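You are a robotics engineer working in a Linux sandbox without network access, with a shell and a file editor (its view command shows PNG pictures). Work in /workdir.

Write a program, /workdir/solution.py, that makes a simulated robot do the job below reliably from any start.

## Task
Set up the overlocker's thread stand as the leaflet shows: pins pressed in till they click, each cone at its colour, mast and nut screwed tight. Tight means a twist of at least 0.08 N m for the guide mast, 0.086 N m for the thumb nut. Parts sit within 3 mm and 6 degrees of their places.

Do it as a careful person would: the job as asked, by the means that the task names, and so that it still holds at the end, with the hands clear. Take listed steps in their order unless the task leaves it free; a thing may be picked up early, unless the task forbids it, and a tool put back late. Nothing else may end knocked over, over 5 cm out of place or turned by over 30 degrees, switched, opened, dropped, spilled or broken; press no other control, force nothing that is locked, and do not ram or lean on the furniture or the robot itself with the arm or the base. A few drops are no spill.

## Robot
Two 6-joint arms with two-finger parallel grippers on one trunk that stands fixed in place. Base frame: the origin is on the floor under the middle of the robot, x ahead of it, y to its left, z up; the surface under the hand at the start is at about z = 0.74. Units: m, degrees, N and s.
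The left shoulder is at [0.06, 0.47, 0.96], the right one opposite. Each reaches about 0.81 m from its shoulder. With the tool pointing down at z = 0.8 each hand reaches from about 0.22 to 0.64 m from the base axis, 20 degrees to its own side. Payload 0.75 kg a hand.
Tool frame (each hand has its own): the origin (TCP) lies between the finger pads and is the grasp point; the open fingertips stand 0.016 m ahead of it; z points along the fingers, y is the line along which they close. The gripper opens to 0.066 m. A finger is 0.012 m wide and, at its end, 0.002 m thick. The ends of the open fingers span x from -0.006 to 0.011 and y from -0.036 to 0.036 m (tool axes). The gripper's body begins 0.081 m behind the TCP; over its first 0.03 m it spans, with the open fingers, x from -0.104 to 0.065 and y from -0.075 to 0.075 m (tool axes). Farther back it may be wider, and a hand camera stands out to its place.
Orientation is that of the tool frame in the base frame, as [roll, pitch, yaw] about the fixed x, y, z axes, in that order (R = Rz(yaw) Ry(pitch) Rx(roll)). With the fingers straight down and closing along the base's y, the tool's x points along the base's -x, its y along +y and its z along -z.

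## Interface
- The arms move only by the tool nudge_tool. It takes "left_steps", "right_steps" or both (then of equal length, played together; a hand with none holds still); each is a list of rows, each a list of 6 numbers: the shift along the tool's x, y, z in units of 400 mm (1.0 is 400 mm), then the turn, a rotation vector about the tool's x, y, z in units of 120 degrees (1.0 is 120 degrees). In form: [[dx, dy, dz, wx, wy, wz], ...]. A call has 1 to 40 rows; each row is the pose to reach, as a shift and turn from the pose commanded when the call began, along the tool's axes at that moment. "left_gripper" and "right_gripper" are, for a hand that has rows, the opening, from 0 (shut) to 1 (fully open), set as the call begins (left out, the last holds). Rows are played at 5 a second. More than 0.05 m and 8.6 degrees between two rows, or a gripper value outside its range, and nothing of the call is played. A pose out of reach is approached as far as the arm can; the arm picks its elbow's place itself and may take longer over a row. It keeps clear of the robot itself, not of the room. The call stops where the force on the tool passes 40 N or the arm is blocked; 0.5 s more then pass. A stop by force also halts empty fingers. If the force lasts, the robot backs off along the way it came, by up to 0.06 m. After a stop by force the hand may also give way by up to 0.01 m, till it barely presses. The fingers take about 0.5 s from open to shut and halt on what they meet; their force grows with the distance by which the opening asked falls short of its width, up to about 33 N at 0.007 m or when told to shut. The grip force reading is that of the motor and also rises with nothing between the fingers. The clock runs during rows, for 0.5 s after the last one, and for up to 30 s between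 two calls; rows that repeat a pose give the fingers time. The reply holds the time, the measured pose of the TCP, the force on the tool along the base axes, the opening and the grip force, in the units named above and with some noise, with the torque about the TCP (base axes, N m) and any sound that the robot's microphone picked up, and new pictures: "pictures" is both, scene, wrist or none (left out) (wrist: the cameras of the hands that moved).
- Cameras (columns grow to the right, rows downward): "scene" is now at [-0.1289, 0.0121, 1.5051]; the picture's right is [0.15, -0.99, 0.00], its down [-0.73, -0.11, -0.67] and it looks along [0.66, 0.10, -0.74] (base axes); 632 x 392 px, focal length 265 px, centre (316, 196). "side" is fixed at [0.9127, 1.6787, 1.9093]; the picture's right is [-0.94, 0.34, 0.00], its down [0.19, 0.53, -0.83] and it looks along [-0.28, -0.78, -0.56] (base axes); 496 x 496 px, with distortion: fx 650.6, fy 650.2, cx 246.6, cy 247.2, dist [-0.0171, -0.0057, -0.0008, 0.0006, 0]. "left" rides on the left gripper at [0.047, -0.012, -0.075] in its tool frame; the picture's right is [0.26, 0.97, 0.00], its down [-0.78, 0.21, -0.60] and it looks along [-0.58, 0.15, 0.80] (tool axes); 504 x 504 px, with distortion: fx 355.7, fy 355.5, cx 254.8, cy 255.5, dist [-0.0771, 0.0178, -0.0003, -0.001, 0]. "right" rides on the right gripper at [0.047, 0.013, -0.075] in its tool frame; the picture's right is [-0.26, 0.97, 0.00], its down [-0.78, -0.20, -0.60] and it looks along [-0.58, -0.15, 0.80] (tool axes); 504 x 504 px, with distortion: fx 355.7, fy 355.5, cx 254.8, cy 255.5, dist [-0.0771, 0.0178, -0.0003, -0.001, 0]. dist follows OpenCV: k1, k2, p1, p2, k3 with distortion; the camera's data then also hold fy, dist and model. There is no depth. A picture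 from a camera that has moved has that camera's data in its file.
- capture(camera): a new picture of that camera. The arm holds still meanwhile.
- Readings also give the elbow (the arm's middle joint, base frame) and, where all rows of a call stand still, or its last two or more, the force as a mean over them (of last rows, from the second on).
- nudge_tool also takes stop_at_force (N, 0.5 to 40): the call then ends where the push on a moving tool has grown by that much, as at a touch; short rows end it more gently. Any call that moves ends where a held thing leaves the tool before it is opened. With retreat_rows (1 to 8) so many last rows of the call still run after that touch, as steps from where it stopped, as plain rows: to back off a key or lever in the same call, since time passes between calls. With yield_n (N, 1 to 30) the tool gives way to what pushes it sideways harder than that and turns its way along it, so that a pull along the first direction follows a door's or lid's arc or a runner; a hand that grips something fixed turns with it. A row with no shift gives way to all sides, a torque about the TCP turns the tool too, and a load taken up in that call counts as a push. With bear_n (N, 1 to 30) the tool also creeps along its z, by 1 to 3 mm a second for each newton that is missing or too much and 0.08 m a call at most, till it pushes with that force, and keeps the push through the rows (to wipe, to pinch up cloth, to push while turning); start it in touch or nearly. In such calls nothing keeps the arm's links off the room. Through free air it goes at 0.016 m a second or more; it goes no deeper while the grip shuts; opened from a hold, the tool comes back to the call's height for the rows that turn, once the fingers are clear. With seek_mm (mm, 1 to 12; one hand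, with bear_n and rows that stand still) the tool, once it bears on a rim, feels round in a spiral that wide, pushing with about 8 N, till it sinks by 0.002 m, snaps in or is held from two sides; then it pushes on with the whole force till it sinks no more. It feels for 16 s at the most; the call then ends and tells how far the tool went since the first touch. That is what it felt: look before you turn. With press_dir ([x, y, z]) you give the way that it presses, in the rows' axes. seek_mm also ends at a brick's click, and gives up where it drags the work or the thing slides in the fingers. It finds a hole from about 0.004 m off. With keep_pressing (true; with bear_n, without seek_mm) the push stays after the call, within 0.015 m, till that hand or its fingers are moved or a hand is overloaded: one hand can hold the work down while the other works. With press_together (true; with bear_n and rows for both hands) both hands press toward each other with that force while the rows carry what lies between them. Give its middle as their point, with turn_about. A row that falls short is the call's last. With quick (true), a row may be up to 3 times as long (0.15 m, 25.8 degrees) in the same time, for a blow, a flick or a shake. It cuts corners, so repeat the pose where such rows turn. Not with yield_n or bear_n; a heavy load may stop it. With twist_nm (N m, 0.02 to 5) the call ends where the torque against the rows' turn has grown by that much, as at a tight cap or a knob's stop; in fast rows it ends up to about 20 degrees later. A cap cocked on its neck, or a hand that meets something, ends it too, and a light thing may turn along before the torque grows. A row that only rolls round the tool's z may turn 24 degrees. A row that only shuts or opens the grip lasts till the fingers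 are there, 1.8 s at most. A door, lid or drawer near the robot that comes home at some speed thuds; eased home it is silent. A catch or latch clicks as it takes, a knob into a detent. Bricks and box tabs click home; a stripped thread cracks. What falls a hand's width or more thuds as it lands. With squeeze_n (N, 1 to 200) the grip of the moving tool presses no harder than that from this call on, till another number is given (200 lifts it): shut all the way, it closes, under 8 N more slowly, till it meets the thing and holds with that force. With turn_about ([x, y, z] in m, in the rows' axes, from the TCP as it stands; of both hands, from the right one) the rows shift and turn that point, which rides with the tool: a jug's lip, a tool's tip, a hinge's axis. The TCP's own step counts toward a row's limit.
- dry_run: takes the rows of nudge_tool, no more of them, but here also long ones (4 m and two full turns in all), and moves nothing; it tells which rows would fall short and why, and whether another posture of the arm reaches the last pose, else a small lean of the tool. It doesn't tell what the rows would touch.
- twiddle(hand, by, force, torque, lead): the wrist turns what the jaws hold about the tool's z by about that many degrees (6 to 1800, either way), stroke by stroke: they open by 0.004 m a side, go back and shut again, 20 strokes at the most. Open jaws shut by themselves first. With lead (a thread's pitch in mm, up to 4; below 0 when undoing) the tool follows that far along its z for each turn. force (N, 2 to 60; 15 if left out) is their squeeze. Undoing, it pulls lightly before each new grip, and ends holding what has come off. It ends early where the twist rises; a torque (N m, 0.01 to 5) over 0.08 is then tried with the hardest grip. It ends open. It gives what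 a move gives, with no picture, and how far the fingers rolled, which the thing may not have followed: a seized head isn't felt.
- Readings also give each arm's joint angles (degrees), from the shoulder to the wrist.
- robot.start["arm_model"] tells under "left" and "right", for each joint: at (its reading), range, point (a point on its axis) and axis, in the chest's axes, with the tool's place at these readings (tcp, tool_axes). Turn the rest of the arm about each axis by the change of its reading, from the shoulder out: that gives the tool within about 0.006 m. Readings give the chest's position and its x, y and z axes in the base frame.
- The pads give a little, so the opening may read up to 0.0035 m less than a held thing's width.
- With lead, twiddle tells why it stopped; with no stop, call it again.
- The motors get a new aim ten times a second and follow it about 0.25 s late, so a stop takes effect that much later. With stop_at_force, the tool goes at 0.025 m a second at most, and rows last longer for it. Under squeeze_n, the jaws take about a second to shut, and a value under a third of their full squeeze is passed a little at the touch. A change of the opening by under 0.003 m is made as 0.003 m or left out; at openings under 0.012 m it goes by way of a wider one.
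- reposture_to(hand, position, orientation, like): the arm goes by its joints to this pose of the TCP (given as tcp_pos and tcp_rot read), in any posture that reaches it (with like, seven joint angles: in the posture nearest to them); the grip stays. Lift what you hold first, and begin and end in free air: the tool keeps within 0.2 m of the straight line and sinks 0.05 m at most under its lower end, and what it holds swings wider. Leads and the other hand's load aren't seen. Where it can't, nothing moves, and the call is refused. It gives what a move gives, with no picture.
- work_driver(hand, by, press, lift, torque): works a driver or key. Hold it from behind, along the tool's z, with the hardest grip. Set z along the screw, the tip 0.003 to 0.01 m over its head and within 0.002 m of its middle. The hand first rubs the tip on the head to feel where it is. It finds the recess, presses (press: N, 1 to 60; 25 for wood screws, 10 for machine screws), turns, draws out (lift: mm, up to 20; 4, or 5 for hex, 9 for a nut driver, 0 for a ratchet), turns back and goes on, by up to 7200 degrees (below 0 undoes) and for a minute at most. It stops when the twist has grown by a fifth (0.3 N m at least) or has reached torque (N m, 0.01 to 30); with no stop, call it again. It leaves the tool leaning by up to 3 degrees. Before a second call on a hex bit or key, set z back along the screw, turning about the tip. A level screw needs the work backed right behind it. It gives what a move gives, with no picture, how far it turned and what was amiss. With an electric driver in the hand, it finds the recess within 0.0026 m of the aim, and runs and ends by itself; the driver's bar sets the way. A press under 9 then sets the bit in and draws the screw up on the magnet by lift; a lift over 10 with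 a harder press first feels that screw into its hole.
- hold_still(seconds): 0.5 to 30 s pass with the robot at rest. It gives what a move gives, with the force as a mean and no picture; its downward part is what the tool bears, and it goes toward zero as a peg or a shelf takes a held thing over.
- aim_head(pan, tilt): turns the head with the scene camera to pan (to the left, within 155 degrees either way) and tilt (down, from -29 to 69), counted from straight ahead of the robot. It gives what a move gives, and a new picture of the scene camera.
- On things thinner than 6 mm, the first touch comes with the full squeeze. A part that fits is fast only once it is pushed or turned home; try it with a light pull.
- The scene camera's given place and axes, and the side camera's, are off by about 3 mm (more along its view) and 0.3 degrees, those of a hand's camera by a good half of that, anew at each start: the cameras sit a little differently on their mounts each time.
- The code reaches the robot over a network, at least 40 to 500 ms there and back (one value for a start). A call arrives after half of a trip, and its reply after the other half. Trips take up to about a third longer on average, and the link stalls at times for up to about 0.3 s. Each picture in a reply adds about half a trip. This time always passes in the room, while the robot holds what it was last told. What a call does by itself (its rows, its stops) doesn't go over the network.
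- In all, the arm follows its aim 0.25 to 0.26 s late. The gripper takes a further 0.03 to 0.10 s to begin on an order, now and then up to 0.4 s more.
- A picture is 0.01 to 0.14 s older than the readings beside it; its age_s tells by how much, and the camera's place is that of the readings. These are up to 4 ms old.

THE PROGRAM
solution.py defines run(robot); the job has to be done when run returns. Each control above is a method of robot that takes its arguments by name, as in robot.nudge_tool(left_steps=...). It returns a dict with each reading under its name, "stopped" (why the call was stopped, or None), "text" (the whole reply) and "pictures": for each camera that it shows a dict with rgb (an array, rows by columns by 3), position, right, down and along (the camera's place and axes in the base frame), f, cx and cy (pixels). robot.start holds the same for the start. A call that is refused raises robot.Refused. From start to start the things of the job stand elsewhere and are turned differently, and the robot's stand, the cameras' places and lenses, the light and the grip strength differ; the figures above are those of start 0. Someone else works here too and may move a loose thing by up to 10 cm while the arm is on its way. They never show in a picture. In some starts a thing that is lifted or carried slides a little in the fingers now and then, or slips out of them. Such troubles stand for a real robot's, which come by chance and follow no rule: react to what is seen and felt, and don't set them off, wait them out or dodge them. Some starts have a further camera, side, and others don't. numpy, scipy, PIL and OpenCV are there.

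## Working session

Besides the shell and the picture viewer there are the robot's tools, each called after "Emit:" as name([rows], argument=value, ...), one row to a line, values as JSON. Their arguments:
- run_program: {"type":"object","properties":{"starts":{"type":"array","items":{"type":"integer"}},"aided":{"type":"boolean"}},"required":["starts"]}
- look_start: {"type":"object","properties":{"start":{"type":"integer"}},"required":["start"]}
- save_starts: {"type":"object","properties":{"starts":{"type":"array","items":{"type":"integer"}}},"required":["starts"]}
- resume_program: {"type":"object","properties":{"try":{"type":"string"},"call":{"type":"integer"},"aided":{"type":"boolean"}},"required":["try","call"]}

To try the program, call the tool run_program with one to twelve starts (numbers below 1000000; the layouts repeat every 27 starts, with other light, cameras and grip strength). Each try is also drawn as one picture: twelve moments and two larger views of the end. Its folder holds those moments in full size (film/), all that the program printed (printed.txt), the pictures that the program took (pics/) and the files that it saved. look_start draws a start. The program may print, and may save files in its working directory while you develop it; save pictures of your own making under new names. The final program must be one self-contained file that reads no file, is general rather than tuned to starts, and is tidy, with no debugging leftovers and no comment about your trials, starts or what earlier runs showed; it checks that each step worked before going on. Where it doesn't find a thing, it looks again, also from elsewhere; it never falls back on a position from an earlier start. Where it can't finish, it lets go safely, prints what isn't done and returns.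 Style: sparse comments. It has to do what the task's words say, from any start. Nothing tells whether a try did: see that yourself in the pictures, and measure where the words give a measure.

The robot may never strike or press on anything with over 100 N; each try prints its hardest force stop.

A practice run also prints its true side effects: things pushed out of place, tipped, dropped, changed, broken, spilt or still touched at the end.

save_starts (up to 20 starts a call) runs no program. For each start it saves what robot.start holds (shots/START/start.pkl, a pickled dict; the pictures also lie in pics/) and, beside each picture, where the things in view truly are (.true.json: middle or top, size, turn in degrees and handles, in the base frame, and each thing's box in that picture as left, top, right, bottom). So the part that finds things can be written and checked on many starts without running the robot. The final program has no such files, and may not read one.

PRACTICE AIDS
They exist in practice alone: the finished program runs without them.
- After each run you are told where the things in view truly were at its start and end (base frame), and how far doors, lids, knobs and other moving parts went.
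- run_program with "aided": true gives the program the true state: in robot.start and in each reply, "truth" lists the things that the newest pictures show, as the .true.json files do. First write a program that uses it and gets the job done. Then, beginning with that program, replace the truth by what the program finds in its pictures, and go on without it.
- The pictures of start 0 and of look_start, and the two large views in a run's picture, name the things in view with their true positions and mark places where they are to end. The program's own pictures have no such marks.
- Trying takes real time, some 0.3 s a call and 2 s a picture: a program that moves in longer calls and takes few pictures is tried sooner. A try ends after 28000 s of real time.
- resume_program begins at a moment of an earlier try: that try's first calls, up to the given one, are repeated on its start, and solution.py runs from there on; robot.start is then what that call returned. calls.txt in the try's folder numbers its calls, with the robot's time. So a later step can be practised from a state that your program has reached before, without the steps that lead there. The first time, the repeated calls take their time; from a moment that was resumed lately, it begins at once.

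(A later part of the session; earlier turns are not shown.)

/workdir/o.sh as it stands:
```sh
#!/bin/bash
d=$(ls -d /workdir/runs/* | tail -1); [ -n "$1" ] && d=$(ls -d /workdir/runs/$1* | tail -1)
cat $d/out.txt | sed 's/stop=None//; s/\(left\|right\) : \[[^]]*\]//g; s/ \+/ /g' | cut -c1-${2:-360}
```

```bash
cd /workdir && cat src/h_room.py src/i_handle.py
```

```text
# ---------------------------------------------------------------- knowing the table

SURVEY = np.array([[-19, -40, 115, 2, 86, -101], [-10, -39, 105, 1, 99, -99], [-6, -7, 97, 6, 108, -30],
                   [34, 9, 70, 15, 110, 19], [47, 13, 74, -13, 86, 62], [66, -23, 94, -7, 80, 114]]) * RAD
HOME = np.array([10, -35, 110, 0, 90, 0]) * RAD
KIT = [("mast", None, 1), ("pin", None, 4), ("holder", None, 4), *[("cone", c, 1) for c in COLOURS], ("guide", None, 1), ("nut", None, 1)]
STANDING = ("holder", "cone", "nut")
RADIUS = {kind: max(r for _, r in profile) for kind, profile in PROFILES.items()}


def depth_in(mask):
    return cv2.distanceTransform(mask.astype(np.uint8), cv2.DIST_L2, 5) * CELL


def off_base(pose, points):
    """Distance of points from the outline of the base at the pose."""
    return norm(np.maximum(np.abs(pose.inv()(points)[..., :2]) - [0.15, 0.06], 0))


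class Room(Hands):
    """Knows where everything is, and moves the hands among it."""

    def __init__(self, robot):
        super().__init__(robot)
        self.base, self.parts = None, []
        self.fixed, self.clear = np.array([[0, 0, 0, 0.01]]), None
        self.sightings, self.places = [], []
        self.rng = np.random.default_rng(1)

    def free_arms(self):
        return [arm for arm in self.arms if arm.held is None]

    def loose(self, kind=None, colour=None):
        return [p for p in self.parts if p.seat is None and kind in (None, p.kind) and colour in (None, p.colour)]

    def seated(self, kind):
        return {p.slot: p for p in self.parts if p.seat is not None and p.kind == kind}

    def set_base(self, pose):
        self.base.pose = pose
        for part in self.parts:
            if part.seat is not None:
                part.pose = pose @ part.seat

    def balls(self, *without):
        return np.vstack([self.fixed] + [p.balls() for p in [self.base, *self.parts] if p is not None and p not in without])

    def space(self, arm, touch=(), without=(), alone=False):
        balls = self.balls(arm.held, *touch, *without)
        if not alone:
            balls = np.vstack([balls, arm_balls(self.other(arm))])
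        return Space(arm, balls, np.vstack([np.zeros((0, 4))] + [p.balls() for p in touch]))

    def move(self, arm, goal, opening=None, touch=()):
        """Goes round everything to a tool pose."""
        load = None if arm.held is None else arm.held.balls(arm.hold)
        path = self.space(arm, touch).route(goal, max(arm.opening, opening or 0), load)
        if self.follow({arm: path}, **({} if opening is None else {arm.name + "_gripper": opening / OPEN})):
            raise Trouble("the arm was stopped on its way")

    def go_home(self, arm):
        if arm.held is None and np.abs(arm.q - HOME).max() > 5 * RAD:
            self.move(arm, arm.pose(HOME))

    def line(self, arm, goal, step=0.012, **options):
        path = arm.line(goal, step)
        if path is None:
            raise Trouble("a place is out of reach")
        return self.follow({arm: path}, **options)

    def look_from(self, postures):
        """Pictures from postures high over the table, each arm on its own side."""
        views = []
        for joints in zip(*postures.values()):
            paths = {arm: self.space(arm, alone=True).route(arm.pose(q), arm.opening) if self.base else arm.sweep(q)
                     for arm, q in zip(postures, joints)}
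            if self.follow(paths):
                raise Trouble("the arm was stopped on its way")
            views += [self.look(arm) for arm in postures]
        return views

    def postures_over(self, arm, point, n):
        """High postures that look at the point, as unlike each other as calibration wants them."""
        options = []
        for _ in range(3000):
            x, y, heading, tilt, distance, roll = self.rng.uniform([-0.03, -0.03, -0.7, -0.2, 0.3, -1.6], [0.03, 0.03, 0.7, 0.95, 0.55, 1.6])
            pose = arm.aimed(point + [x, y, 0.02], arm.heading(point) + heading, tilt, distance, roll)
            q, hand = arm.solve(pose), pose(HAND_BALLS[:, :3])
            if q is not None and strain(q) < 6 and abs(q[5]) < 2.2 and 1.03 < pose.p[2] < 1.16 and hand[:, 2].min() > 1.05 \
                    and min(pose.p[1] * arm.side, (hand[:, 1] * arm.side).min()) > 0.07:
                options.append((q, arm.camera_jacobian(q) / np.repeat([0.0005, 0.0015], 3)[:, None]))
            if len(options) > 120:
                break
        doubt, chosen = np.diag(CAL_SPREAD ** 2), []
        for _ in range(n if options else 0):
            q, J = max(options, key=lambda option: np.linalg.slogdet(np.eye(6) + option[1] @ doubt @ option[1].T)[1])
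            doubt = np.linalg.inv(np.linalg.inv(doubt) + J.T @ J)
            chosen.append(q)
        return sorted(chosen, key=lambda q: abs(q[5] - arm.q[5])) or [HOME] * n

    def rise(self):
        for arm in sorted(self.free_arms(), key=lambda arm: -arm.pose().p[2]):
            self.go_home(arm)
            if arm.opening < OPEN - 0.002:
                self.grip(arm, OPEN, 1)

    def sight(self, views):
        """Finds the base in views taken since it last moved, and refines the calibration with them."""
        known, guess, place = list(self.sightings), None, len(self.places)
        for _ in range(2):
            fits = [(view, guess and sight_base(view, guess) or sight_base(view)) for view in views]
            fits = [(view, fit) for view, fit in fits if fit]
            if not fits:
                return None
            guess = guess or flat(*fits[0][1].pose.p[:2], fits[0][1].pose.yaw)
            sightings = known + [(view, place, view.pose.inv() @ fit.pose, fit.info) for view, fit in fits]
            places, misses = calibrate(self.arms, sightings, self.places + [guess])
            guess = places[-1]
            for view in views:
                view.update()
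        note("sight", [v.arm.name[0] for v, _ in fits], misses.round(1), guess.p * 1e3, guess.yaw / RAD)  #D
        return sightings, places

    def fix_base(self, views, guess, n):
        """Looks at the base until both hands have seen it often enough."""
        for attempt in range(5):
            point = guess if attempt % 2 == 0 and guess is not None else np.r_[self.rng.uniform([0.35, -0.12], [0.55, 0.12]), TABLE]
            views = views + self.look_from({arm: self.postures_over(arm, point, n) for arm in self.free_arms()})
            found = self.sight(views)
            if found:
                guess = found[1][-1].p
                if all(sum(v.arm is arm and place == len(self.places) for v, place, _, _ in found[0]) >= n for arm in self.free_arms()):
                    self.sightings, self.places = found
                    self.base = self.base or Part("base", Pose())
                    self.set_base(self.places[-1])
                    return views
        raise Trouble("the base is not to be seen")

    def first_look(self):
        for arm in self.arms:
            self.regain_aim(arm, SURVEY[0])
        views = [self.look(arm) for arm in self.arms] + self.look_from({arm: SURVEY[1:] for arm in self.arms})
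        for arm in self.arms:
            arm.wood = np.median(np.vstack([tint_of(table_tones(view)) for view in views if view.arm is arm]), 0)
        found = self.sight(views)
        views = self.fix_base(views, found and found[1][-1].p, 4)
        self.take_stock(views)
        self.map_table(views)

    def find_base(self):
        self.rise()
        self.fix_base([], self.base.pose.p, 3)

    def look_round(self):
        """Finds everything anew."""
        self.rise()
        views = self.look_from({arm: SURVEY for arm in self.free_arms()})
        self.take_stock(self.fix_base(views, self.base.pose.p, 2))

    def take_stock(self, views):
        self.parts = [p for p in self.parts if p.seat is not None or any(p is arm.held for arm in self.arms)]
        for kind, colour, n in KIT:
            found = []
            for score, pose in candidates(views, kind, colour, n + 4):
                part = Part(kind, pose, colour)
                fit = locate(part, views, 0.008)
                if fit and score + fit.share > (1.4 if kind == "guide" else 0.9):
                    part.pose = fit.pose
                    found.append((score + fit.share, part))
            for _, part in sorted(found, key=lambda f: -f[0]):
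                alike = [p for p in self.parts if p.kind == kind or kind == "pin" and p.kind == "mast"]
                if sum((p.kind, p.colour) == (kind, colour) for p in self.parts) < n \
                        and all(norm((p.pose.p - part.pose.p)[:2]) > 0.025 for p in alike):
                    self.parts.append(part)
        note("stock", [(str(p), (p.pose.p[:2] * 1e3).round().tolist()) for p in self.loose()])  #D

    def map_table(self, views):
        """Works out where the table is clear, and what else stands on it."""
        taken, wooden = off_base(self.base.pose, GRID) < 0.028, np.zeros(GRID.shape[:2], bool)
        for part in self.loose():
            away = norm((GRID - part.pose.p)[..., :2])
            if part.kind in STANDING:
                taken |= away < RADIUS[part.kind] + (0.03 if part.kind == "cone" else 0.02)
            else:
                wooden |= away < (0.22 if part.kind == "guide" else 0.06)
        table = cv2.medianBlur((taken | (level_map(views, "wood", 0)[0] > 0.2)).astype(np.uint8), 5) > 0
        self.clear = table & (taken | ~wooden | (cv2.blur(level_map(views, "busy", 0.006)[0], (2, 2)) < 0.3))
        beyond = cv2.morphologyEx((~table & (GRID[..., 0] > 0.5) & (abs(GRID[..., 1]) < 0.55)).astype(np.uint8), cv2.MORPH_OPEN, np.ones((9, 9)))
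        depth, cells = depth_in(beyond)[::5, ::8], GRID[::5, ::8]
        near = (depth > 0.008) & (depth < 0.12)
        fixed = [np.c_[cells[near] + (TABLE + 3 * (depth[near, None] - 0.014)) * UP, np.full(near.sum(), 0.022)]]
        for part in self.loose("mast") + self.loose("pin"):
            ring = circle(part.pose.p * [1, 1, 0] + UP * (TABLE + 0.014), 0.022, 8)[:, :3]
            fixed.append(np.c_[ring, np.full(8, 0.014)])
            self.clear &= norm((GRID - part.pose.p)[..., :2]) > 0.03
        self.fixed = np.vstack(fixed)

    def base_in_place(self, view):
        fit = Fit(base_model, [view], self.base.pose, np.array([0.003, 0.003, 0.001, 0.002, 0.002, 0.02]), (8, 4, 2.5))
        note("  base", fit.count, round(fit.share, 2), self.base.pose.to(fit.pose) * 1e3)  #D
        return fit.count > 12 and fit.share > 0.4

    def spots(self, part, yaw, keep_off=False):
        """Points of the table with room for a part, and how much room is left round it there."""
        free = self.clear & (off_base(self.base.pose, GRID) > 0) & np.logical_not(keep_off)
        for other in self.loose():
            if other is not part and other.kind in STANDING:
                free &= norm((GRID - other.pose.p)[..., :2]) > RADIUS[other.kind]
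        depth, points = depth_in(np.pad(free, 1))[1:-1, 1:-1], GRID[::3, ::3][free[::3, ::3]] + UP * TABLE
        room = np.min([depth[cell_of(points + ball[:3])] - ball[3] for ball in part.balls(Pose(R=rz(yaw))) if ball[2] < 0.01], 0)
        return points[room > 0.01], room[room > 0.01]

    def plan_shift(self):
        """The best pull of the base toward easy reach: the poses on the way, and the parts that stand there."""
        depth, standing = depth_in(np.pad(self.clear, 1))[1:-1, 1:-1], [p for p in self.loose() if p.kind in STANDING]
        places, radii = np.array([p.pose.p for p in standing]), np.array([RADIUS[p.kind] for p in standing])
        best = remoteness(self.base.pose, self.arms), [], []
        for shift in lattice((X, 0.26, 0.008), (Y, 0.2, 0.008))[:, :3]:
            poses = dragged(self.base.pose, shift) if shift[0] < 0.05 else [self.base.pose]
            cost = 0.5 + remoteness(poses[-1], self.arms) + 8 * norm(shift)
            if cost < best[0]:
                margin = 0.006 + 0.05 * norm(shift)
                room = min(depth[cell_of(pose(BASE_RIM[:, :3]))].min() for pose in poses[2:] or poses)
                gaps = np.min([off_base(pose, places) for pose in poses[2:] or poses], 0) - radii
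                cost += (gaps < margin).sum() * 0.7 + (max(margin - room, 0) / 0.006) ** 2 + (np.inf if room == 0 else 0)
                best = min(best, (cost, poses, [p for p, gap in zip(standing, gaps) if gap < margin]), key=first)
        return best[1:]


def dragged(pose, shift, steps=8):
    """The poses that the base passes through when it is pulled by its stud."""
    poses, stud = [], STUD * [1, 1, 0]
    for _ in range(steps):
        arm = pose.R @ stud
        R = rz(cross(arm, shift / steps)[2] / 0.023) @ pose.R
        poses.append(pose := Pose(pose(stud) + shift / steps - R @ stud, R))
    return poses


def remoteness(pose, arms):
    """The cost of the base's place: the left arm has to reach the holes, and either arm the stud from above."""
    stud, holes = pose(STUD)[:2], pose(HOLES)[:, :2]
    left, right = (arm.shoulder[:2] for arm in arms)
    behind = (unit(holes - stud) * unit(holes - left)).sum(1) > 0.7
    over = [(min(norm(stud - left), norm(stud - right)) - 0.485) / 0.018, (norm(stud - left) - 0.57) / 0.03,
            ((norm(holes - left) + 0.02 * behind).max() - 0.65) / 0.02]
    return (np.maximum(over, 0) ** 2).sum()
# ---------------------------------------------------------------- picking and placing

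class Handler(Room):
    """Picks parts up and sets them down."""

    def choose(self, part, target, arms=None):
        """The cheapest way to take a part to a target pose: cost, arm and grip."""
        how, best = HANDLING[part.kind], (np.inf, None, None)
        for arm in arms or self.arms:
            here, there = self.space(arm, touch=[part], alone=True), self.space(arm, without=[part], alone=True)
            for cost, grip in sorted(grips(part.kind), key=first):
                if cost < best[0]:
                    extra, tool = best_turn(here, part.kind, grip, part.pose, how.lift)
                    if target and cost + extra < best[0]:
                        extra += best_turn(there, part.kind, grip, target, how.drop + 0.02)[0]
                    if cost + extra < best[0]:
                        best = cost + extra, arm, part.pose.inv() @ tool
        return best

    def post(self, arm, points, other=None, opening=OPEN, without=(), pitch=45 * RAD):
        """Takes a hand to where its camera sees the points well. Returns whether there is such a place."""
        screens = np.vstack([self.balls(*without), arm_balls(self.other(arm))])
        pose = self.space(arm).viewpoint(points, 0.19, opening, screens, other, pitch)
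        if pose:
            self.move(arm, pose, opening)
        return bool(pose)

    def pick(self, arm, part, grip):
        how, views = HANDLING[part.kind], []
        ready = grip.moved(-grip.axis * APPROACH)
        self.go_home(self.other(arm))
        if part.kind in ("mast", "pin", "guide"):
            points = part.pose(np.linspace(grip(PAD), grip(PAD) - UP * min(0.04, how.height), 3))
            if self.post(arm, points, (part.pose @ ready)(arm.mount.p), OPEN, [part], 35 * RAD):
                views.append(self.look(arm))
        self.move(arm, part.pose @ ready, how.opening)
        views.append(self.look(arm))
        fit = locate(part, views, 0.01)
        note("pick", part, arm.name, "tilt", round(np.arccos(-grip.axis[2] * 0.99999) / RAD), fit and (fit.count, round(fit.share, 2), part.pose.to(fit.pose)[:3] * 1e3, against(self, part, fit.pose)))  #D
        keep(self, "pick", part, views, fit)  #D
        if not fit or fit.share < 0.45:
            raise Trouble(f"the {part} is not where it was")
        part.pose = fit.pose
        tool = part.pose @ grip
        self.close_in(arm, tool)
        self.grip(arm, 0, 7, squeeze_n=how.squeeze)
        note("  gripped", arm.opening, self.reply[arm.name + "_grasp_force"], (arm.pose()(PAD) - tool(PAD)) * 1e3)  #D
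        if abs(arm.opening + 0.001 - how.width) > 0.004:
            self.release(arm, how.opening)
            raise Trouble(f"the {part} is not in the fingers")
        arm.held, arm.hold = part, arm.pose().inv() @ part.pose
        arm.hold.p[1] -= arm.hold(grip(PAD))[1]
        part.seat = None
        self.line(arm, arm.pose().moved(part.pose.axis * how.lift), 0.008)
        self.check_hold(arm)

    def close_in(self, arm, tool, point=PAD):
        for back in (0.022, 0.009):
            self.line(arm, tool.moved(-tool.axis * back), 0.008)
        self.creep(arm, point, tool(point), tool.axis)

    def check_hold(self, arm):
        if abs(arm.opening + 0.001 - HANDLING[arm.held.kind].width) > 0.004:
            part, arm.held = arm.held, None
            raise Trouble(f"the {part} has slipped out of the fingers")

    def release(self, arm, opening):
        self.grip(arm, opening, 3)
        arm.held = None
        tool = arm.pose()
        self.line(arm, tool.moved(-tool.axis * APPROACH))

    def look_both(self, arm, watcher, anchor):
        """Views of the working hand and the watching one, each shifted so that it sees the anchor in its known place."""
        views = [self.look(a) for a in (arm, watcher) if a]
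        model = anchor.above(0.1) if anchor.kind == "mast" else anchor.model
        for view in views:
            fit = Fit(model, [view], anchor.pose, np.r_[[0.0015] * 3, [0.001] * 3], (6, 3, 2.5))
            note("    anchor", view.arm.name, fit.count, round(fit.share, 2), (fit.pose.p - anchor.pose.p) * 1e3)  #D
            if fit.count > 15:
                view.pose = anchor.pose @ fit.pose.inv() @ view.pose
        return views

    def measure_hold(self, arm, views):
        """Finds how the held part lies in the fingers: it may have slid, or swung about their closing line."""
        part, tool = arm.held, arm.pose()
        pivot = tool.R[:, 1]
        swing, along = np.r_[cross(pivot, part.pose.p - tool(PAD)), pivot], np.r_[unit(cross(pivot, UP)), 0, 0, 0]
        step = 0.001 / max(HANDLING[part.kind].height, 0.04)
        changes = lattice((swing, 8 * step, step), (along, 0.003, 0.001), (Z, 0.008, 0.002), (np.r_[pivot, 0, 0, 0], 0.002, 0.001))
        fit = Fit(part.model, views, search(part.model, views, part.pose, changes)[0], np.r_[[0.003] * 3, [0.05] * 3], (4, 3, 2.5))
        note("  held", fit.count, round(fit.share, 2), part.pose.to(fit.pose)[:3] * 1e3, part.pose.to(fit.pose)[3:] / RAD, against(self, part, fit.pose))  #D
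        keep(self, "held", part, views, fit)  #D
        if fit.share > 0.35:
            part.pose, arm.hold = fit.pose, tool.inv() @ fit.pose
        return fit

    def measure_lean(self, arm, pin, views):
        """A pin has some play in its hole. The hand steps aside to see it past the holder."""
        views, tool, space = [view.without(arm.held.balls()[:, :3]) for view in views], arm.pose(), self.space(arm)
        sides = [tool.moved(tool.R @ [-0.012, y, 0] * [1, 1, 0] + UP * 0.005) for y in (-0.045, 0.045)]
        cost, side = min([(space.cost([side], arm.opening) + max(0.01 - space.gap(arm.solve(side), arm.opening, arm.held.balls(arm.hold)), 0) * 1e3, side)
                          for side in sides if arm.solve(side) is not None], key=first, default=(np.inf, None))
        if cost < np.inf:
            self.line(arm, side)
            views.append(self.look_both(arm, None, self.base)[0].without(arm.held.balls()[:, :3]))
            self.line(arm, tool)
        model, leans = pin.above(0.016), lattice((ROLL, 0.05, 0.008), (PITCH, 0.05, 0.008))
        upright = Pose(pin.pose.p, self.base.pose.R)
        fit = Fit(model, views, search(model, views, upright, leans)[0], np.r_[[0.0003] * 3, [0.03] * 3], (3, 2.5))
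        note("  lean", round(cost, 1), fit.count, round(fit.share, 2), fit.doubt[3:5] / RAD, upright.to(fit.pose)[3:5] / RAD, against(self, pin, fit.pose))  #D
        keep(self, "lean", pin, views, fit)  #D
        return fit.pose if fit.count > 12 else upright

    def bring(self, arm, target, height):
        """Carries the held part to a height over the target, and returns the target turned to suit the hand."""
        kind = arm.held.kind
        cost, tool = best_turn(self.space(arm, alone=True), kind, arm.hold.inv(), target, height)
        if cost == np.inf:
            raise Trouble(f"the {arm.held} can't be brought to its place")
        self.move(arm, tool.moved(UP * height))
        self.check_hold(arm)
        return tool @ arm.hold

    def thread(self, arm, seat, anchor, pin=None):
        """Lowers the held part into or over its place, far enough to be guided by it. Returns the seat's pose."""
        part, how = arm.held, HANDLING[arm.held.kind]
        target = self.bring(arm, self.base.pose @ seat, how.drop + 0.022)
        entry = target.moved(UP * how.drop)
        points = entry.p + np.outer([-0.005, 0.005, 0.015], UP)
        beside = [p for p in self.parts if norm((p.pose.p - entry.p)[:2]) < 0.012]
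        watcher = self.other(arm)
        if not self.post(watcher, points, arm.camera().p, OPEN, [part, anchor, *beside], 30 * RAD):
            watcher = None

        def over(height):
            self.line(arm, entry.moved(UP * height) @ arm.hold.inv(), 0.008)

        for attempt in range(8):
            views = self.look_both(arm, watcher, anchor)
            self.measure_hold(arm, views)
            if part.pose.lean > 4 * RAD:
                over(0.022)
                continue
            if pin:
                entry.p = self.measure_lean(arm, pin, views)(UP * 0.09)
            over(0.01)
            self.measure_hold(arm, self.look_both(arm, watcher, anchor))
            if part.pose.lean < 2.5 * RAD:
                offset = np.r_[self.rng.normal(0, 0.0003 * (attempt // 2), 2), 0]
                depth = self.creep(arm, arm.hold.p, entry.p + offset, -UP, 0.004)
                self.check_hold(arm)
                note("  try", attempt, (part.pose.p - entry.p) * 1e3, arm.force)  #D
                if depth > 0.0027:
                    return target
            self.line(arm, arm.pose().moved(UP * (entry.p[2] + 0.022 - part.pose.p[2])), 0.008)
        raise Trouble(f"the {part} won't go into its place")

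    def lower(self, arm, target, short):
        """Lowers the held part until it is a little short of the target."""
        tool = arm.pose()
        self.line(arm, tool.moved(target.p + UP * short - arm.held.pose.p), 0.006, learn=False)
        note("  down", (arm.held.pose.p - target.p) * 1e3, arm.force)  #D

    def plan_aside(self, part, target, keep_off=False):
        """The best free spot on the table from which a part can be taken to the target: cost, arm, grip and spot."""
        home, best = part.pose, (np.inf, None, None, None)
        for yaw in target.yaw + np.array([0, -0.8, 0.8]) if part.kind == "guide" else [home.yaw]:
            points, room = self.spots(part, yaw, keep_off)
            rough = (np.maximum(0.04 - room, 0) / 0.012) ** 2
            for place in home.p, target.p:
                shoulder = min((arm.shoulder for arm in self.arms), key=lambda shoulder: norm(shoulder - place))
                rough += (np.maximum(abs(norm((points - shoulder)[:, :2]) - 0.44) - 0.1, 0) / 0.06) ** 2
            for _ in range(20):
                if rough.min(initial=np.inf) < best[0]:
                    k = np.argmin(rough)
                    spot = Pose(points[k], rz(yaw))
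                    cost, arm, grip = self.choose(part, spot)
                    part.pose = spot
                    cost += 0.5 * rough[k] + self.choose(part, target)[0]
                    part.pose, best = home, min(best, (cost, arm, grip, spot), key=first)
                    rough[norm(points - spot.p) < 0.04] = np.inf
        return best

    def set_aside(self, part, cost, arm, grip, spot):
        note("aside", part, round(cost, 1), arm and arm.name, spot and spot.p)  #D
        if cost == np.inf:
            raise Trouble(f"there is no free spot for the {part}")
        self.pick(arm, part, grip)
        self.put_down(arm, spot)

    def put_down(self, arm, spot):
        part = arm.held
        spot = self.bring(arm, spot, 0.025)
        self.measure_hold(arm, [self.look(arm)])
        self.line(arm, spot.moved(UP * 0.008) @ arm.hold.inv(), 0.008)
        self.creep(arm, arm.hold.p, spot.p + UP * 0.001, -UP)
        self.release(arm, HANDLING[part.kind].opening)
        part.pose = flat(*part.pose.p[:2], part.pose.yaw)

    def drag(self, goal):
        """Pulls the base by its stud toward a point, along the line on which the fingers close."""
        start, best = self.base.pose(STUD + UP * 0.008), (np.inf, None, None, None)
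        shift = (goal - start) * [1, 1, 0]
        for arm in self.arms:
            space = self.space(arm, touch=[self.base], alone=True)
            for side, skew, tilt, share in product((90, -90), range(-24, 25, 8), range(-30, 51, 5), (1, 0.6, 0.3)):
                cost = (skew / 14) ** 2 + (tilt / 35) ** 2 + 12 * (1 - share)
                if cost < best[0]:
                    tool = Pose(start, tool_axes(np.arctan2(shift[1], shift[0]) + (side + skew) * RAD, tilt * RAD)) @ Pose(-PAD)
                    poses = [tool.moved(-tool.axis * APPROACH)] + [tool.moved(shift * share * k) for k in np.linspace(0, 1, 5)]
                    best = min(best, (cost + space.cost(poses, 0.03), arm, tool, shift * share), key=first)
        cost, arm, tool, shift = best
        note("drag", round(cost, 1), arm and arm.name, shift, tool and round(np.arccos(-tool.axis[2] * 0.9999) / RAD))  #D
        if cost == np.inf:
            raise Trouble("the base's stud is out of reach")
        self.go_home(self.other(arm))
        self.move(arm, tool.moved(-tool.axis * APPROACH), 0.03)
        if not self.base_in_place(self.look(arm)):
            raise Trouble("the base is not where it was")
        self.close_in(arm, tool)
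        self.grip(arm, 0, 6, squeeze_n=200)
        tool, extra, n = arm.pose(), np.zeros(6), int(norm(shift) / 0.01) + 1
        for k in range(1, n + 1):
            q = arm.solve(tool.moved(shift * k / n), arm.q)
            if q is None or arm.opening < 0.003 or self.play({arm: [q - arm.lag(q, 0) + arm.give(q, unit(shift) * min(5 * k, 13)) + extra] * 2}):
                break
            extra += 0.4 * (q - arm.q)
            note("    haul", (tool.p + shift * k / n - arm.pose().p) * 1e3, arm.force, arm.opening)  #D
        self.set_base(dragged(self.base.pose, (arm.pose().p - tool.p) * [1, 1, 0])[-1])
        self.relax(arm)
        self.release(arm, 0.03)

    def push(self, arm, force, rows=3):
        """Leans on the fingers from where the arm is."""
        return self.play({arm: [arm.q - arm.lag(arm.q, arm.way) + arm.give(arm.q, force)] * rows})

    def relax(self, arm):
        self.play({arm: [arm.q - arm.lag(arm.q, 0)] * 2})
```

```bash
cd /workdir && cat src/j_job.py src/dev.py tools/j1.py build.sh st.sh oo.sh
```

```text
# ---------------------------------------------------------------- the job

SEATS = {
    "mast": [Pose(STUD)],
    "pin": [Pose(hole - UP * 0.014) for hole in HOLES],
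    "holder": [Pose(hole) for hole in HOLES],
    "cone": [Pose(hole + UP * 0.003) for hole in HOLES],
    "guide": [Pose(STUD + UP * 0.2)],
    "nut": [Pose(STUD + UP * (0.2 + GUIDE_TOP))],
}
# Height of the grip, opening and squeeze for screwing.
SCREWS = {"mast": (0.1975, 0.036, 200), "nut": (0.014, 0.046, 16)}


class Job(Handler):
    def shift_base(self):
        """Clears the way and pulls the base to where the arms can work on it from above."""
        for _ in range(4):
            poses, in_way = self.plan_shift()
            note("shift", round(remoteness(self.base.pose, self.arms), 1), poses and round(remoteness(poses[-1], self.arms), 1), [str(p) for p in in_way], self.reply["clock"])  #D
            if not poses or remoteness(self.base.pose, self.arms) < remoteness(poses[-1], self.arms) + 1.5:
                break
            lane = np.min([off_base(pose, GRID) for pose in poses], 0) < 0.012
            for part in in_way:
                seat = SEATS[part.kind][COLOURS.index(part.colour) if part.colour else 0]
                self.set_aside(part, *self.plan_aside(part, poses[-1] @ seat, lane))
            self.drag(poses[-1](STUD))
            self.find_base()
        self.base.fast = True

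    def fetch(self, kind):
        """Picks up a part for the open seat that is hardest to serve. Returns the arm that holds it."""
        options = []
        for slot, seat in enumerate(SEATS[kind]):
            if slot not in self.seated(kind):
                parts = self.loose(kind, COLOURS[slot] if kind == "cone" else None)
                if not parts:
                    raise Trouble(f"a {kind} is not to be seen")
                options.append(min([(*self.choose(part, self.base.pose @ seat), part, slot, parts) for part in parts], key=first))
        cost, arm, grip, part, slot, parts = max(options, key=first)
        note("fetch", kind, slot, [round(float(cost), 1)], self.reply["clock"])  #D
        if cost > 5 and kind not in ("mast", "pin"):
            target = self.base.pose @ SEATS[kind][slot]
            handy = min(parts, key=lambda p: self.choose(p, None)[0] + 10 * norm(p.pose.p - target.p))
            plan = self.plan_aside(handy, target)
            if plan[0] + 3 < cost:
                self.set_aside(part := handy, *plan)
                cost, arm, grip = self.choose(part, target)
                note("fetch", kind, slot, [round(float(cost), 1)], self.reply["clock"])  #D
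        if cost == np.inf:
            raise Trouble(f"no {kind} can be taken to its place")
        self.pick(arm, part, grip)
        part.slot = slot
        return arm

    def mount(self, kind):
        arm = next((arm for arm in self.arms if arm.held), None) or self.fetch(kind)
        part, slot = arm.held, arm.held.slot
        seat = SEATS[kind][slot]
        anchor = self.seated({"guide": "mast", "nut": "guide"}.get(kind)).get(0, self.base)
        target = self.thread(arm, seat, anchor, self.seated("pin")[slot] if kind == "holder" else None)
        if kind == "pin":
            self.press(arm, target)
        elif kind in SCREWS:
            self.shift(arm, UP * (target.p[2] + 0.005 - part.pose.p[2]), 3)
        else:
            self.lower(arm, target, 0.002)
        self.release(arm, HANDLING[kind].opening)
        part.seat, part.pose = seat, self.base.pose @ seat
        self.look(arm)  #D
        note("  left", part, against(self, part, part.pose))  #D

    def press(self, arm, target):
        q = arm.q.copy()
        for force in (3, 6, 9, 12, 15, 18, 21):
            self.play({arm: [q - arm.lag(q, arm.way) + arm.give(q, -UP * force)] * 3})
            note("  press", force, (arm.held.pose.p - target.p) * 1e3, arm.force, heard(self.reply))  #D
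            arm.held.fast = "snap" in self.reply["text"]
            if arm.held.fast or self.reply["stopped"]:
                break
        self.relax(arm)

    def screw(self, part):
        """Turns a part home in strokes of the upright hand, until the pads slip on it."""
        height, opening, squeeze = SCREWS[part.kind]
        point = part.pose.p + UP * height
        arm = min(self.arms, key=lambda a: norm((point - a.shoulder)[:2]))
        tilt = np.clip((norm((point - arm.shoulder)[:2]) - 0.495) / WRIST, 0, 8 * RAD)
        tool = Pose(point, tool_axes(arm.heading(point), tilt)) @ Pose(-PAD * [0, 1, 1])
        pivot, swing = PAD * [0, 1, 1], 150 * RAD
        self.go_home(self.other(arm))
        self.move(arm, tool.moved(UP * 0.022), OPEN, [part])
        for stroke in range(10):
            self.roll(arm, -swing, 24 * RAD, **{arm.name + "_gripper": opening / OPEN})
            miss = arm.pose()(pivot) - point
            if norm(miss[:2]) > 0.002 or not -0.006 < miss[2] < 0.002:
                self.close_in(arm, tool @ Pose(R=rz(-swing)), pivot)
            self.grip(arm, 0, 6, squeeze_n=squeeze)
            width = arm.opening
            stopped = self.roll(arm, swing, 10 * RAD, twist_nm=0.12)
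            q5 = round(arm.q[5] / RAD)  #D
            if stopped:
                self.roll(arm, 8 * RAD - arm.side * arm.q[5], 4 * RAD)
            twist = self.reply[arm.name + "_moment"][2]
            note("  stroke", stroke, miss * 1e3, width, arm.opening, twist, q5, (arm.pose()(pivot) - point) * 1e3, bool(stopped))  #D
            self.grip(arm, opening, 2)
            self.look(arm)  #D
            note("    ", against(self, part, part.pose), [t["yaw"] for t in self.robot.truth if t["name"] in (NAME[part.kind], "thread guide")])  #D
            if stopped and twist > 0.14:
                break
        self.line(arm, arm.pose().moved(UP * 0.02))
        self.grip(arm, OPEN, 1)
        part.fast = True

    def roll(self, arm, angle, step, **options):
        """Rolls the hand about its own axis to an angle of the last joint."""
        by = angle + arm.side * arm.q[5]
        n = int(abs(by) / step) + 1
        return self.send({arm: [arm.aim @ Pose(R=rz(by * min(k / n, 1))) for k in range(1, n + 2)]}, **options)

    def next_step(self):
        """What is to be done next, as words and as a call; None when all is done."""
        if self.clear is None:
            return "find the parts", self.first_look
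        if not self.base.fast:
            return "bring the base into reach", self.shift_base
        for kind, seats in SEATS.items():
            seated = self.seated(kind)
            if len(seated) < len(seats):
                return f"put {kind} {len(seated) + 1} of {len(seats)} in its place", partial(self.mount, kind)
            if kind in SCREWS and not seated[0].fast:
                return f"screw the {kind} tight", partial(self.screw, seated[0])
        return None

    def recover(self):
        """Gets the hands free and finds everything anew."""
        for arm in self.arms:
            if arm.held and arm.held.kind not in ("mast", "pin"):
                self.put_away(arm)
        self.look_round()

    def put_away(self, arm):
        part = arm.held
        points, room = self.spots(part, part.pose.yaw)
        for k in np.argsort(norm(points - part.pose.p) - 3 * np.minimum(room, 0.04))[:200:5]:
            spot = Pose(points[k], rz(part.pose.yaw))
            if best_turn(self.space(arm, alone=True), part.kind, arm.hold.inv(), spot, 0.025)[0] < 6:
                self.go_home(self.other(arm))
                return self.put_down(arm, spot)
        raise Trouble(f"there is no free spot for the {part}")


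def run(robot):
    job, failures, upset = Job(robot), Counter(), False
    while step := job.next_step():
        try:
            if upset:
                job.recover()
            upset = False
            step[1]()
        except Trouble as trouble:
            print(f"Trying to {step[0]}: {trouble}.")
            upset = True
            failures[step[0]] += 1
            if failures[step[0]] > 4:
                print(f"Not done: {step[0]}, and all that follows.")
                break
    job.rise()
import pickle, os, time, traceback
np.set_printoptions(suppress=True, linewidth=200, precision=2)
class Rec:
    def __init__(s, robot):
        s._r = robot; s.start = robot.start; s.Refused = robot.Refused; s.n = 0; s.truth = []; s.tbase = None
    def __getattr__(s, name):
        f = getattr(s._r, name)
        def g(**kw):
            r = f(**kw); s.n += 1
            if r.get('truth') and r.get('pictures'):
                s.truth = r['truth']
                for t in r['truth']:
                    if t['name'] == 'stand base': s.tbase = t
            if heard(r): say('    HEARD', s.n, heard(r))
            return r
        return g
_out = open('out.txt', 'w')
def say(*a): print(*a, file=_out, flush=True)
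note = say
def truth_of(reply, name): return [t for t in reply['truth'] if t['name'] == name]
import sys, types
def _register():
    m = sys.modules.get('sol') or types.ModuleType('sol'); sys.modules['sol'] = m
    for k, v in list(globals().items()):
        if isinstance(v, (type, types.FunctionType)) and v.__module__ in (__name__, 'sol'):
            v.__module__ = 'sol'; setattr(m, k, v)
def dump(obj, name):
    _register(); pickle.dump(obj, open(name, 'wb'))
def load(name):
    _register(); return pickle.load(open(name, 'rb'))
View.__getstate__ = lambda s: dict(s.__dict__, maps={})
Hands.__getstate__ = lambda s: dict(s.__dict__, robot=None)
def tr(robot, *names):
    out = {}
    for cam in ('scene', 'side'):
        try: r = robot.capture(camera=cam)
        except Exception: continue
        for t in r['truth']:
            if not names or t['name'] in names: out[(t['name'], tuple(t['centre']))] = (t['name'], t['centre'], t['yaw'], t['tilt'])
        if len(names) == 1 and out: break
    return list(out.values())
def brief(r, n):
    return f"t={r['clock']} F={r[n+'_contact_force']} M={r[n+'_moment']} op={r[n+'_opening']} gf={r[n+'_grasp_force']} stop={r['stopped']} " + ' | '.join(l for l in r['text'].split('\n') if not l.startswith(('left_', 'right_', 'clock', 'chest', 'head')))
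def run(robot):
    robot = Rec(robot)
    try: main(robot)
    except Exception: say(traceback.format_exc()); print('EXC')
NAME = {'pin': 'spool pin', 'mast': 'guide mast', 'holder': 'cone holder', 'cone': 'overlock cone', 'nut': 'thumb nut', 'guide': 'thread guide', 'base': 'stand base'}
def heard(r):
    return ' | '.join(l for l in r['text'].split('\n') if l and 'joints allow' not in l and 'stops so far' not in l and not l.startswith(('left_', 'right_', 'left : [', 'right : [', 'clock', 'chest', 'head', 'taken', 'pictures')))
def against(job, part, pose):
    """truth minus mine: centre xy, foot z, true tilt"""
    rb = job.robot
    if not rb.tbase: return ''
    G = job.base.pose @ flat(*rb.tbase['centre'][:2], rb.tbase['yaw'] * RAD).inv()
    c = pose([0, -0.027, 0.006]) if part.kind == 'guide' else pose(UP * PROFILES[part.kind][-1][0] / 2)
    T = [t for t in rb.truth if t['name'] == NAME[part.kind]]
    if not T: return 'T:none'
    t = min(T, key=lambda t: norm(G(t['centre']) - c))
    d = (G(t['centre']) - c) * 1e3
    return 'T:%.1f,%.1f,z%.1f,tilt%s/%.1f' % (d[0], d[1], d[2], t['tilt'], pose.lean / RAD) + (' yaw%.0f' % (wrap((t['yaw'] - rb.tbase['yaw']) * RAD) / RAD) if part.kind == 'guide' else '')
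_kept = [0]
def keep(job, tag, part, views, fit):
    _kept[0] += 1
    dump((tag, copy(part), views, fit), 'k%03d.pkl' % _kept[0]); say('    kept', _kept[0])
def checkpoint(job, name):
    job.calls = job.robot.n
    open('ck_%s.txt' % name, 'w').write(str(job.reply['clock'])); dump(job, 'ck_%s.pkl' % name); say('CHECKPOINT', name, job.robot.n, job.reply['clock'])
def restore(robot, path):
    job = load('/workdir/runs/' + path); job.robot = robot; robot.n = job.calls
    return job
Hands.__getstate__ = lambda s: dict(s.__dict__, robot=None, reply={k: v for k, v in s.reply.items() if k != 'pictures'})
Part.fast = False
def resume(robot):
    import glob
    for f in sorted(glob.glob('/workdir/runs/*/ck_*.pkl'), reverse=True):
        t = f[:-4] + '.txt'
        if os.path.exists(t) and abs(float(open(t).read()) - robot.start['clock']) > 0.6: continue
        J = load(f)
        if abs(J.reply['clock'] - robot.start['clock']) < 0.6 and norm(np.array(J.reply['left_tcp_pos']) - robot.start.get('left_tcp_pos', J.reply['left_tcp_pos'])) < 0.002:
            say('RESUMED', f); J.robot = robot; robot.n = J.calls
            if '/028' in f: J.base.fast = J.seated('mast')[0].fast = True
            return J
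    raise RuntimeError('no checkpoint at %s' % robot.start['clock'])
def judge(J):
    rb = J.robot; T = {}
    for cam in ('left', 'right', 'scene', 'side'):
        try: r = rb.capture(camera=cam)
        except Exception: continue
        for t in r.get('truth', []): T[(t['name'], tuple(t['centre']))] = t
    b = rb.tbase
    if not b: return
    B = flat(*b['centre'][:2], b['yaw'] * RAD).inv(); out = []
    for t in sorted(T.values(), key=lambda t: t['name']):
        if t['name'] == 'stand base': continue
        kind = [k for k, v in NAME.items() if v == t['name']]
        if not kind: continue
        kind = kind[0]; c = B(t['centre']); mid = [0, -0.027, 0.006] if kind == 'guide' else UP * PROFILES[kind][-1][0] / 2
        d = min((c - s(mid) for s in SEATS[kind]), key=norm) * 1e3
        out.append('%s%.0f,%.0f,%.0f/%d' % (kind[0], *d, t['tilt']) + ('y%.0f' % (wrap((t['yaw'] - b['yaw']) * RAD) / RAD) if kind == 'guide' else ''))
    say('JUDGE', ' '.join(out))
def main(robot):
    J = Job(robot) if not robot.start['clock'] > 1 else resume(robot)
    failures, upset, n = Counter(), False, 0
    while step := J.next_step():
        try:
            if upset: J.recover()
            upset = False
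            say('STEP', step[0]); step[1](); w = step[0].split()
            checkpoint(J, 'look' if w[0] == 'find' else 'shift' if w[0] == 'bring' else w[2] + 'T' if w[0] == 'screw' else w[1] + w[2])
        except Trouble as t:
            say('TROUBLE', step[0], ':', t, '@', '/'.join(f.name for f in traceback.extract_tb(t.__traceback__)[1:]), J.robot.n); upset = True; failures[step[0]] += 1
            if failures[step[0]] > 2: say('GIVEUP'); break
    else: say('DONE', J.reply['clock'])
    judge(J); J.rise()
#!/bin/bash
# no args: final (lines ending in #D stripped); args: dev build with experiment files
cd /workdir
if [ -z "$1" ]; then cat src/[a-z]_*.py | grep -v '#D$' > solution.py; else cat src/[a-z]_*.py src/dev.py "$@" > solution.py; fi
python3 -m py_compile solution.py && rm -rf __pycache__
#!/bin/bash
# st.sh run : one block per start: troubles, verdict
for d in /workdir/runs/$1*; do echo "== $(basename $d) $(grep -c '^CHECKPOINT' $d/out.txt 2>/dev/null) ck; last: $(grep '^CHECKPOINT' $d/out.txt | tail -1)"; sed "s/stops so far: [0-9]*\(, the hardest at [0-9]* N\)\?\( | \)\?//; s/; the commanded.*//" $d/out.txt | grep -v "HEARD [0-9]* *$" | grep -h "^TROUBLE\|^GIVEUP\|^DONE\|^JUDGE\|Error\|^Refused\|HEARD" | grep -v "heard: snap$" | sed 's/ | stops so far.*//' | awk '!(/HEARD/ && /twist|torque/)' | cut -c1-${2:-230} | head -${3:-14}; done
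#!/bin/bash
# oo.sh run [width] [extra grep-out] : out.txt without creep lines
/workdir/o.sh $1 600 | sed 's/stops so far: [0-9]*\(, the hardest at [0-9]* N\)\?\( | \)\?//; s/; the commanded pose is now the measured one//; s/ (the readings are from after the stop)//' | grep -v "creep\|kept\|HEARD [0-9]* *\$${3:+\|$3}" | sed 's/np.float64//g; s/array//g' | cut -c1-${2:-200}
```

```bash
cd /workdir && ./oo.sh 032_start9 170 "anchor\|stock\|held\|gripped\|STEP\|CHECKP\|sight" | head -90
```

```text
shift 145.7 1.5 ['holder', 'holder', 'holder'] 45.9
aside holder 0.5 left [0.56 0.57 0.74]
pick holder left tilt 5 (62, (0.94), ([ 0.43, -0.05, 0.37]), 'T:0.5,0.4,z-0.3,tilt0/0.0')
aside holder 0.2 left [0.54 0.47 0.74]
pick holder left tilt 15 (54, (0.83), ([ 0.4 , -0.42, 0.22]), 'T:-0.3,1.1,z-0.2,tilt0/0.0')
aside holder 3.5 right [ 0.3 -0.06 0.74]
pick holder right tilt 15 (55, (0.85), ([0.45, 0.36, 0.39]), 'T:-1.3,0.5,z-0.2,tilt0/0.0')
drag 11.3 right [-0.18 0.06 -0. ] 45
 base 36 0.92 [ 0.14 0.35 0.47 0.03 -0.11 2.61]
 haul [-7.64 3.95 -0.09] [27.9 14.9 -6.7] 0.0054
 haul [-10.23 8.4 0.07] [29. 8.1 -5.1] 0.0054
 haul [-12.42 12.43 0.14] [33.9 6.2 -3.7] 0.0054
 haul [-16.55 15.43 0.15] [35.1 4.9 -3.8] 0.0054
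 haul [-20.79 19.25 0.19] [35.8 2.3 -4. ] 0.0054
 HEARD 113 stopped in row 2 (right hand): the arm was blocked
shift 109.1 1.8 [] 231.3
drag 5.2 right [-0.14 0.06 -0. ] 40
 base 36 0.95 [ 0.01 -0. 0.17 -0. -0.02 3.29]
 haul [-8.66 4.05 0.04] [21.2 12.2 -2.1] 0.0054
 haul [-11.53 7.89 0.21] [31.5 10.5 -4.8] 0.0054
 haul [-14.12 11.59 0.1 ] [32.2 8.2 -4.3] 0.0054
 haul [-18.25 15.42 0.08] [34.5 6.7 -4.1] 0.0054
 haul [-21.21 19.44 0.15] [34.9 2.6 -3.2] 0.0054
 HEARD 146 stopped in row 2 (right hand): the arm was blocked
shift 81.1 1.5 [] 305.1
drag 3.1 right [-0.12 0.06 -0. ] 35
 base 33 0.94 [ 0.01 0.18 0.02 -0.01 0.02 1.27]
 haul [-8.58 4.36 0.01] [ 7. -5.4 -0.2] 0.0054
 haul [-16.66 9.15 -0. ] [25.1 2.9 -4.9] 0.0054
 haul [-17.95 13.23 0.13] [32.6 5. -4.5] 0.0054
 haul [-21.36 17.13 0.22] [28.6 -3.9 -4.8] 0.0054
 HEARD 185 stopped in row 2 (right hand): the arm was blocked
shift 66.4 1.4 [] 361.7
drag 1.7 right [-0.1 0.06 -0. ] 35
 base 36 0.95 [ 0.09 -0.11 0.25 0.06 -0.03 0.22]
 haul [-7.72 4.83 0.13] [18.8 7.6 -0.7] 0.0054
 haul [-13.33 9.23 0.02] [27.9 7.4 -3.5] 0.0054
 haul [-16.79 13.8 0.06] [32. 5.3 -4. ] 0.0054
 haul [-23.64 18.68 0.02] [36.2 5. -3.7] 0.0054
 HEARD 215 stopped in row 2 (right hand): the arm was blocked
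fetch mast 0 [0.3] 417.5
pick mast left tilt 35 (169, (0.84), ([0.78, 0.44, 0.05]), 'T:2.4,-2.2,z-0.0,tilt0/0.2')
 try 0 [ 3.04 -3.22 -0.14] [-3.9 4.5 3.8]
 try 1 [ 1.12 -1.33 -0.12] [ 7.6 -7.4 2.2]
 try 2 [ 3.53 -3.78 0.06] [ 3.9 -3.4 6.5]
 try 3 [ 1.29 -0.12 -1.75] [ 5.3 -4.5 2. ]
 try 4 [ 3.71 -5.09 -0.41] [0.3 0.4 5. ]
 try 5 [ 0.64 -0.36 -2.03] [ 4.1 -4.1 1.8]
 try 6 [ 1.25 -0.81 -0.2 ] [ 2.7 -2.2 4.9]
 try 7 [ 3.37 -3.76 -0.01] [1.4 0.4 7.3]
TROUBLE put mast 1 of 1 in its place : the mast won't go into its place @ mount/thread 379
 try 0 [ 0.72 -0.24 -4.23] [ 2.1 -2. 4.4]
 left mast T:-0.5,-0.6,z4.0,tilt0/0.0
TROUBLE screw the mast tight : a place is out of reach @ screw/move/route 416
 0.4 0.1 0.5 0.5 0.1 0.3 0.6 0.5 0.3] [459.62 34.99 740. ] -81.18494114989522
TROUBLE screw the mast tight : a place is out of reach @ screw/move/route 443
 0.4 0.1 0.5 0.5 0.1 0.3 0.4 0.5 0.2 0.1 0.1 0.3 0.1 1.2 0.3 0.1 0.7 0.4 0.2 0.4] [459.63 35. 740. ] -81.19531640284183
TROUBLE screw the mast tight : a place is out of reach @ screw/move/route 469
GIVEUP
JUDGE h-403,202,-18/0 h-310,162,-18/0 h28,-161,-18/0 h140,-120,-18/0 m0,-1,4/0 c218,205,-21/0 c138,-12,-21/0 c282,-106,-21/0 c211,96,-21/0 p-260,272,2/0 p-222,258,2/0 p-1
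```

```bash
cd /workdir && ./oo.sh 032_start13 170 "anchor\|stock\|held\|gripped\|STEP\|CHECKP\|sight" | head -60; cat runs/032_start13/printed.txt | tail -20; ls runs/032_start13
```

```text
shift 98.8 12.7 ['holder'] 44.5
aside holder 1.9 right [ 0.57 -0.61 0.74]
pick holder right tilt 15 (60, (0.91), ([-0.1 , -0.34, 0.08]), 'T:0.5,-0.6,z0.2,tilt0/0.0')
drag 8.4 left [-0.13 -0.02 -0. ] 45
 base 55 0.98 [ 0.08 0.69 0.47 -0.15 -0.14 1.19]
 haul [-7.67 -2.2 -0.12] [ 29.1 -17.6 -4.6] 0.0053
 haul [-9.37 -5.66 -0.09] [ 29.7 -11.5 -3.1] 0.0053
 haul [-8.53 -8.46 -0.04] [30.8 -6.8 -1.7] 0.0054
 haul [-11. -10.06 0.09] [31.5 -3.4 -2.8] 0.0053
 haul [-13.05 -11.79 -0.14] [31.4 -4.4 -1.8] 0.0054
 haul [-14.82 -13.66 -0.08] [32.5 -3.1 -2.9] 0.0054
 haul [-19.08 -15.56 0. ] [36.5 -0.5 -2.8] 0.0053
 HEARD 74 stopped in row 2 (left hand): the arm was blocked
shift 55.7 12.1 [] 174.6
drag 1.7 left [-0.08 -0.03 -0. ] 35
 base 61 1.0 [-0.52 0.08 0.68 -0.16 -0.31 1.26]
 haul [-8.67 -3.34 -0.24] [16.8 -5.3 1.3] 0.0053
 haul [-10.53 -6.53 -0.32] [26.6 -9.6 -1.1] 0.0053
 haul [-15. -9.37 -0.6 ] [31.5 -7. -2.2] 0.0053
 haul [-18.64 -12.57 -0.42] [25.3 2.7 -2.7] 0.0053
 haul [-21.42 -16.04 -0.4 ] [34.5 -5.3 -2.3] 0.0053
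 HEARD 106 stopped in row 2 (left hand): the arm was blocked
shift 38.7 11.6 [] 233.3
drag 1.0 left [-0.06 -0.03 -0. ] 30
 base 56 0.98 [-0.37 -0.02 0.48 -0.07 -0.26 0.68]
 haul [-7.74 -4.22 -0.34] [8.5 3.9 2.7] 0.0053
 haul [-15.45 -8.83 -0.48] [21.1 2.2 -1.2] 0.0053
 haul [-20.88 -13.33 -0.63] [30.8 -5.3 -2.3] 0.0053
 haul [-26.75 -17.62 -0.7 ] [36.4 -5.8 -3.7] 0.0053
 haul [-34.22 -22.24 -0.45] [14.3 -5.8 0.3] 0.0051
 haul [-41.98 -26.58 -0.57] [18.7 3.4 -0.5] 0.0053
 haul [-49.91 -31.1 -0.73] [32.4 -6. -1. ] 0.0053
shift 62.1 12.1 [] 298.1
drag 1.0 left [-0.08 -0.06 -0. ] 30
 base 55 1.0 [-0.25 0.02 0.3 -0.12 -0.24 2.35]
 haul [-8.01 -5.58 -0.33] [-10.7 9.2 -2.2] 0.0051
 haul [-15.86 -10.86 -0.23] [12.8 -4. 3.1] 0.0053
 haul [-23.69 -16. -0.5 ] [18. 2.4 3.5] 0.0053
 haul [-31.42 -21.87 -0.7 ] [27. -0.5 -1.2] 0.0051
 HEARD 171 stopped in row 2 (left hand): the arm was blocked
fetch mast 0 [0.7] 359.9
pick mast left tilt 35 (51, (0.26), ([10.82, -4.71, -0.13]), 'T:4.1,29.2,z0.4,tilt0/1.1')
TROUBLE put mast 1 of 1 in its place : the mast is not where it was @ mount/fetch/pick 190
 0.6 1.2] [475.06 11.89 740. ] -160.88947823401043
fetch mast 0 [0.8] 419.3
pick mast left tilt 35 (143, (0.76), ([-0.63, 0.45, -0.24]), 'T:1.1,-0.4,z0.6,tilt0/0.1')
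 try 0 [ 0.47 -0.96 -3.83] [-2.5 2.9 1.9]
 left mast T:0.3,0.7,z4.0,tilt0/0.0
TROUBLE screw the mast tight : a place is out of reach @ screw/move/route 248
 0.6 1.1 0.4 0.6 0.1 1.3 0.2 0.4 0.1 0.5 1.1 0.2 1.8] [474.9 11.98 740. ] -160.91463162133425
TROUBLE screw the mast tight : a place is out of reach @ screw/move/route 275
 0.5 1.2 0.5 0.5 0.2 1.1 0.2 0.4 0.1 0.5 1.1 0.2 1.9 0.2 0.7 0.1 1.3 0.1 0.7 0.1 0.5 0.9 0.4 1.1] [474.76 11.84 740. ] -160.94067163706453
TROUBLE screw the mast tight : a place is out of reach @ screw/move/route 301
GIVEUP
JUDGE h16,-276,-18/0 h1,-193,-18/0 h4,633,-18/0 h79,310,-18/0 m-1,-1,4/0 c3,491,-21/0 c0,196,-21/0 c-13,467,-21/0 c5,295,-21/0 p-82,-281,2/0 p-71,-243,2/0 p-61,-204,2/0 p
calls.txt
ck_look.pkl
ck_look.txt
ck_mast1.pkl
ck_mast1.txt
ck_shift.pkl
ck_shift.txt
film
film.png
k001.pkl
k002.pkl
k003.pkl
k004.pkl
k005.pkl
k006.pkl
out.txt
pics
printed.txt
solution.py
```

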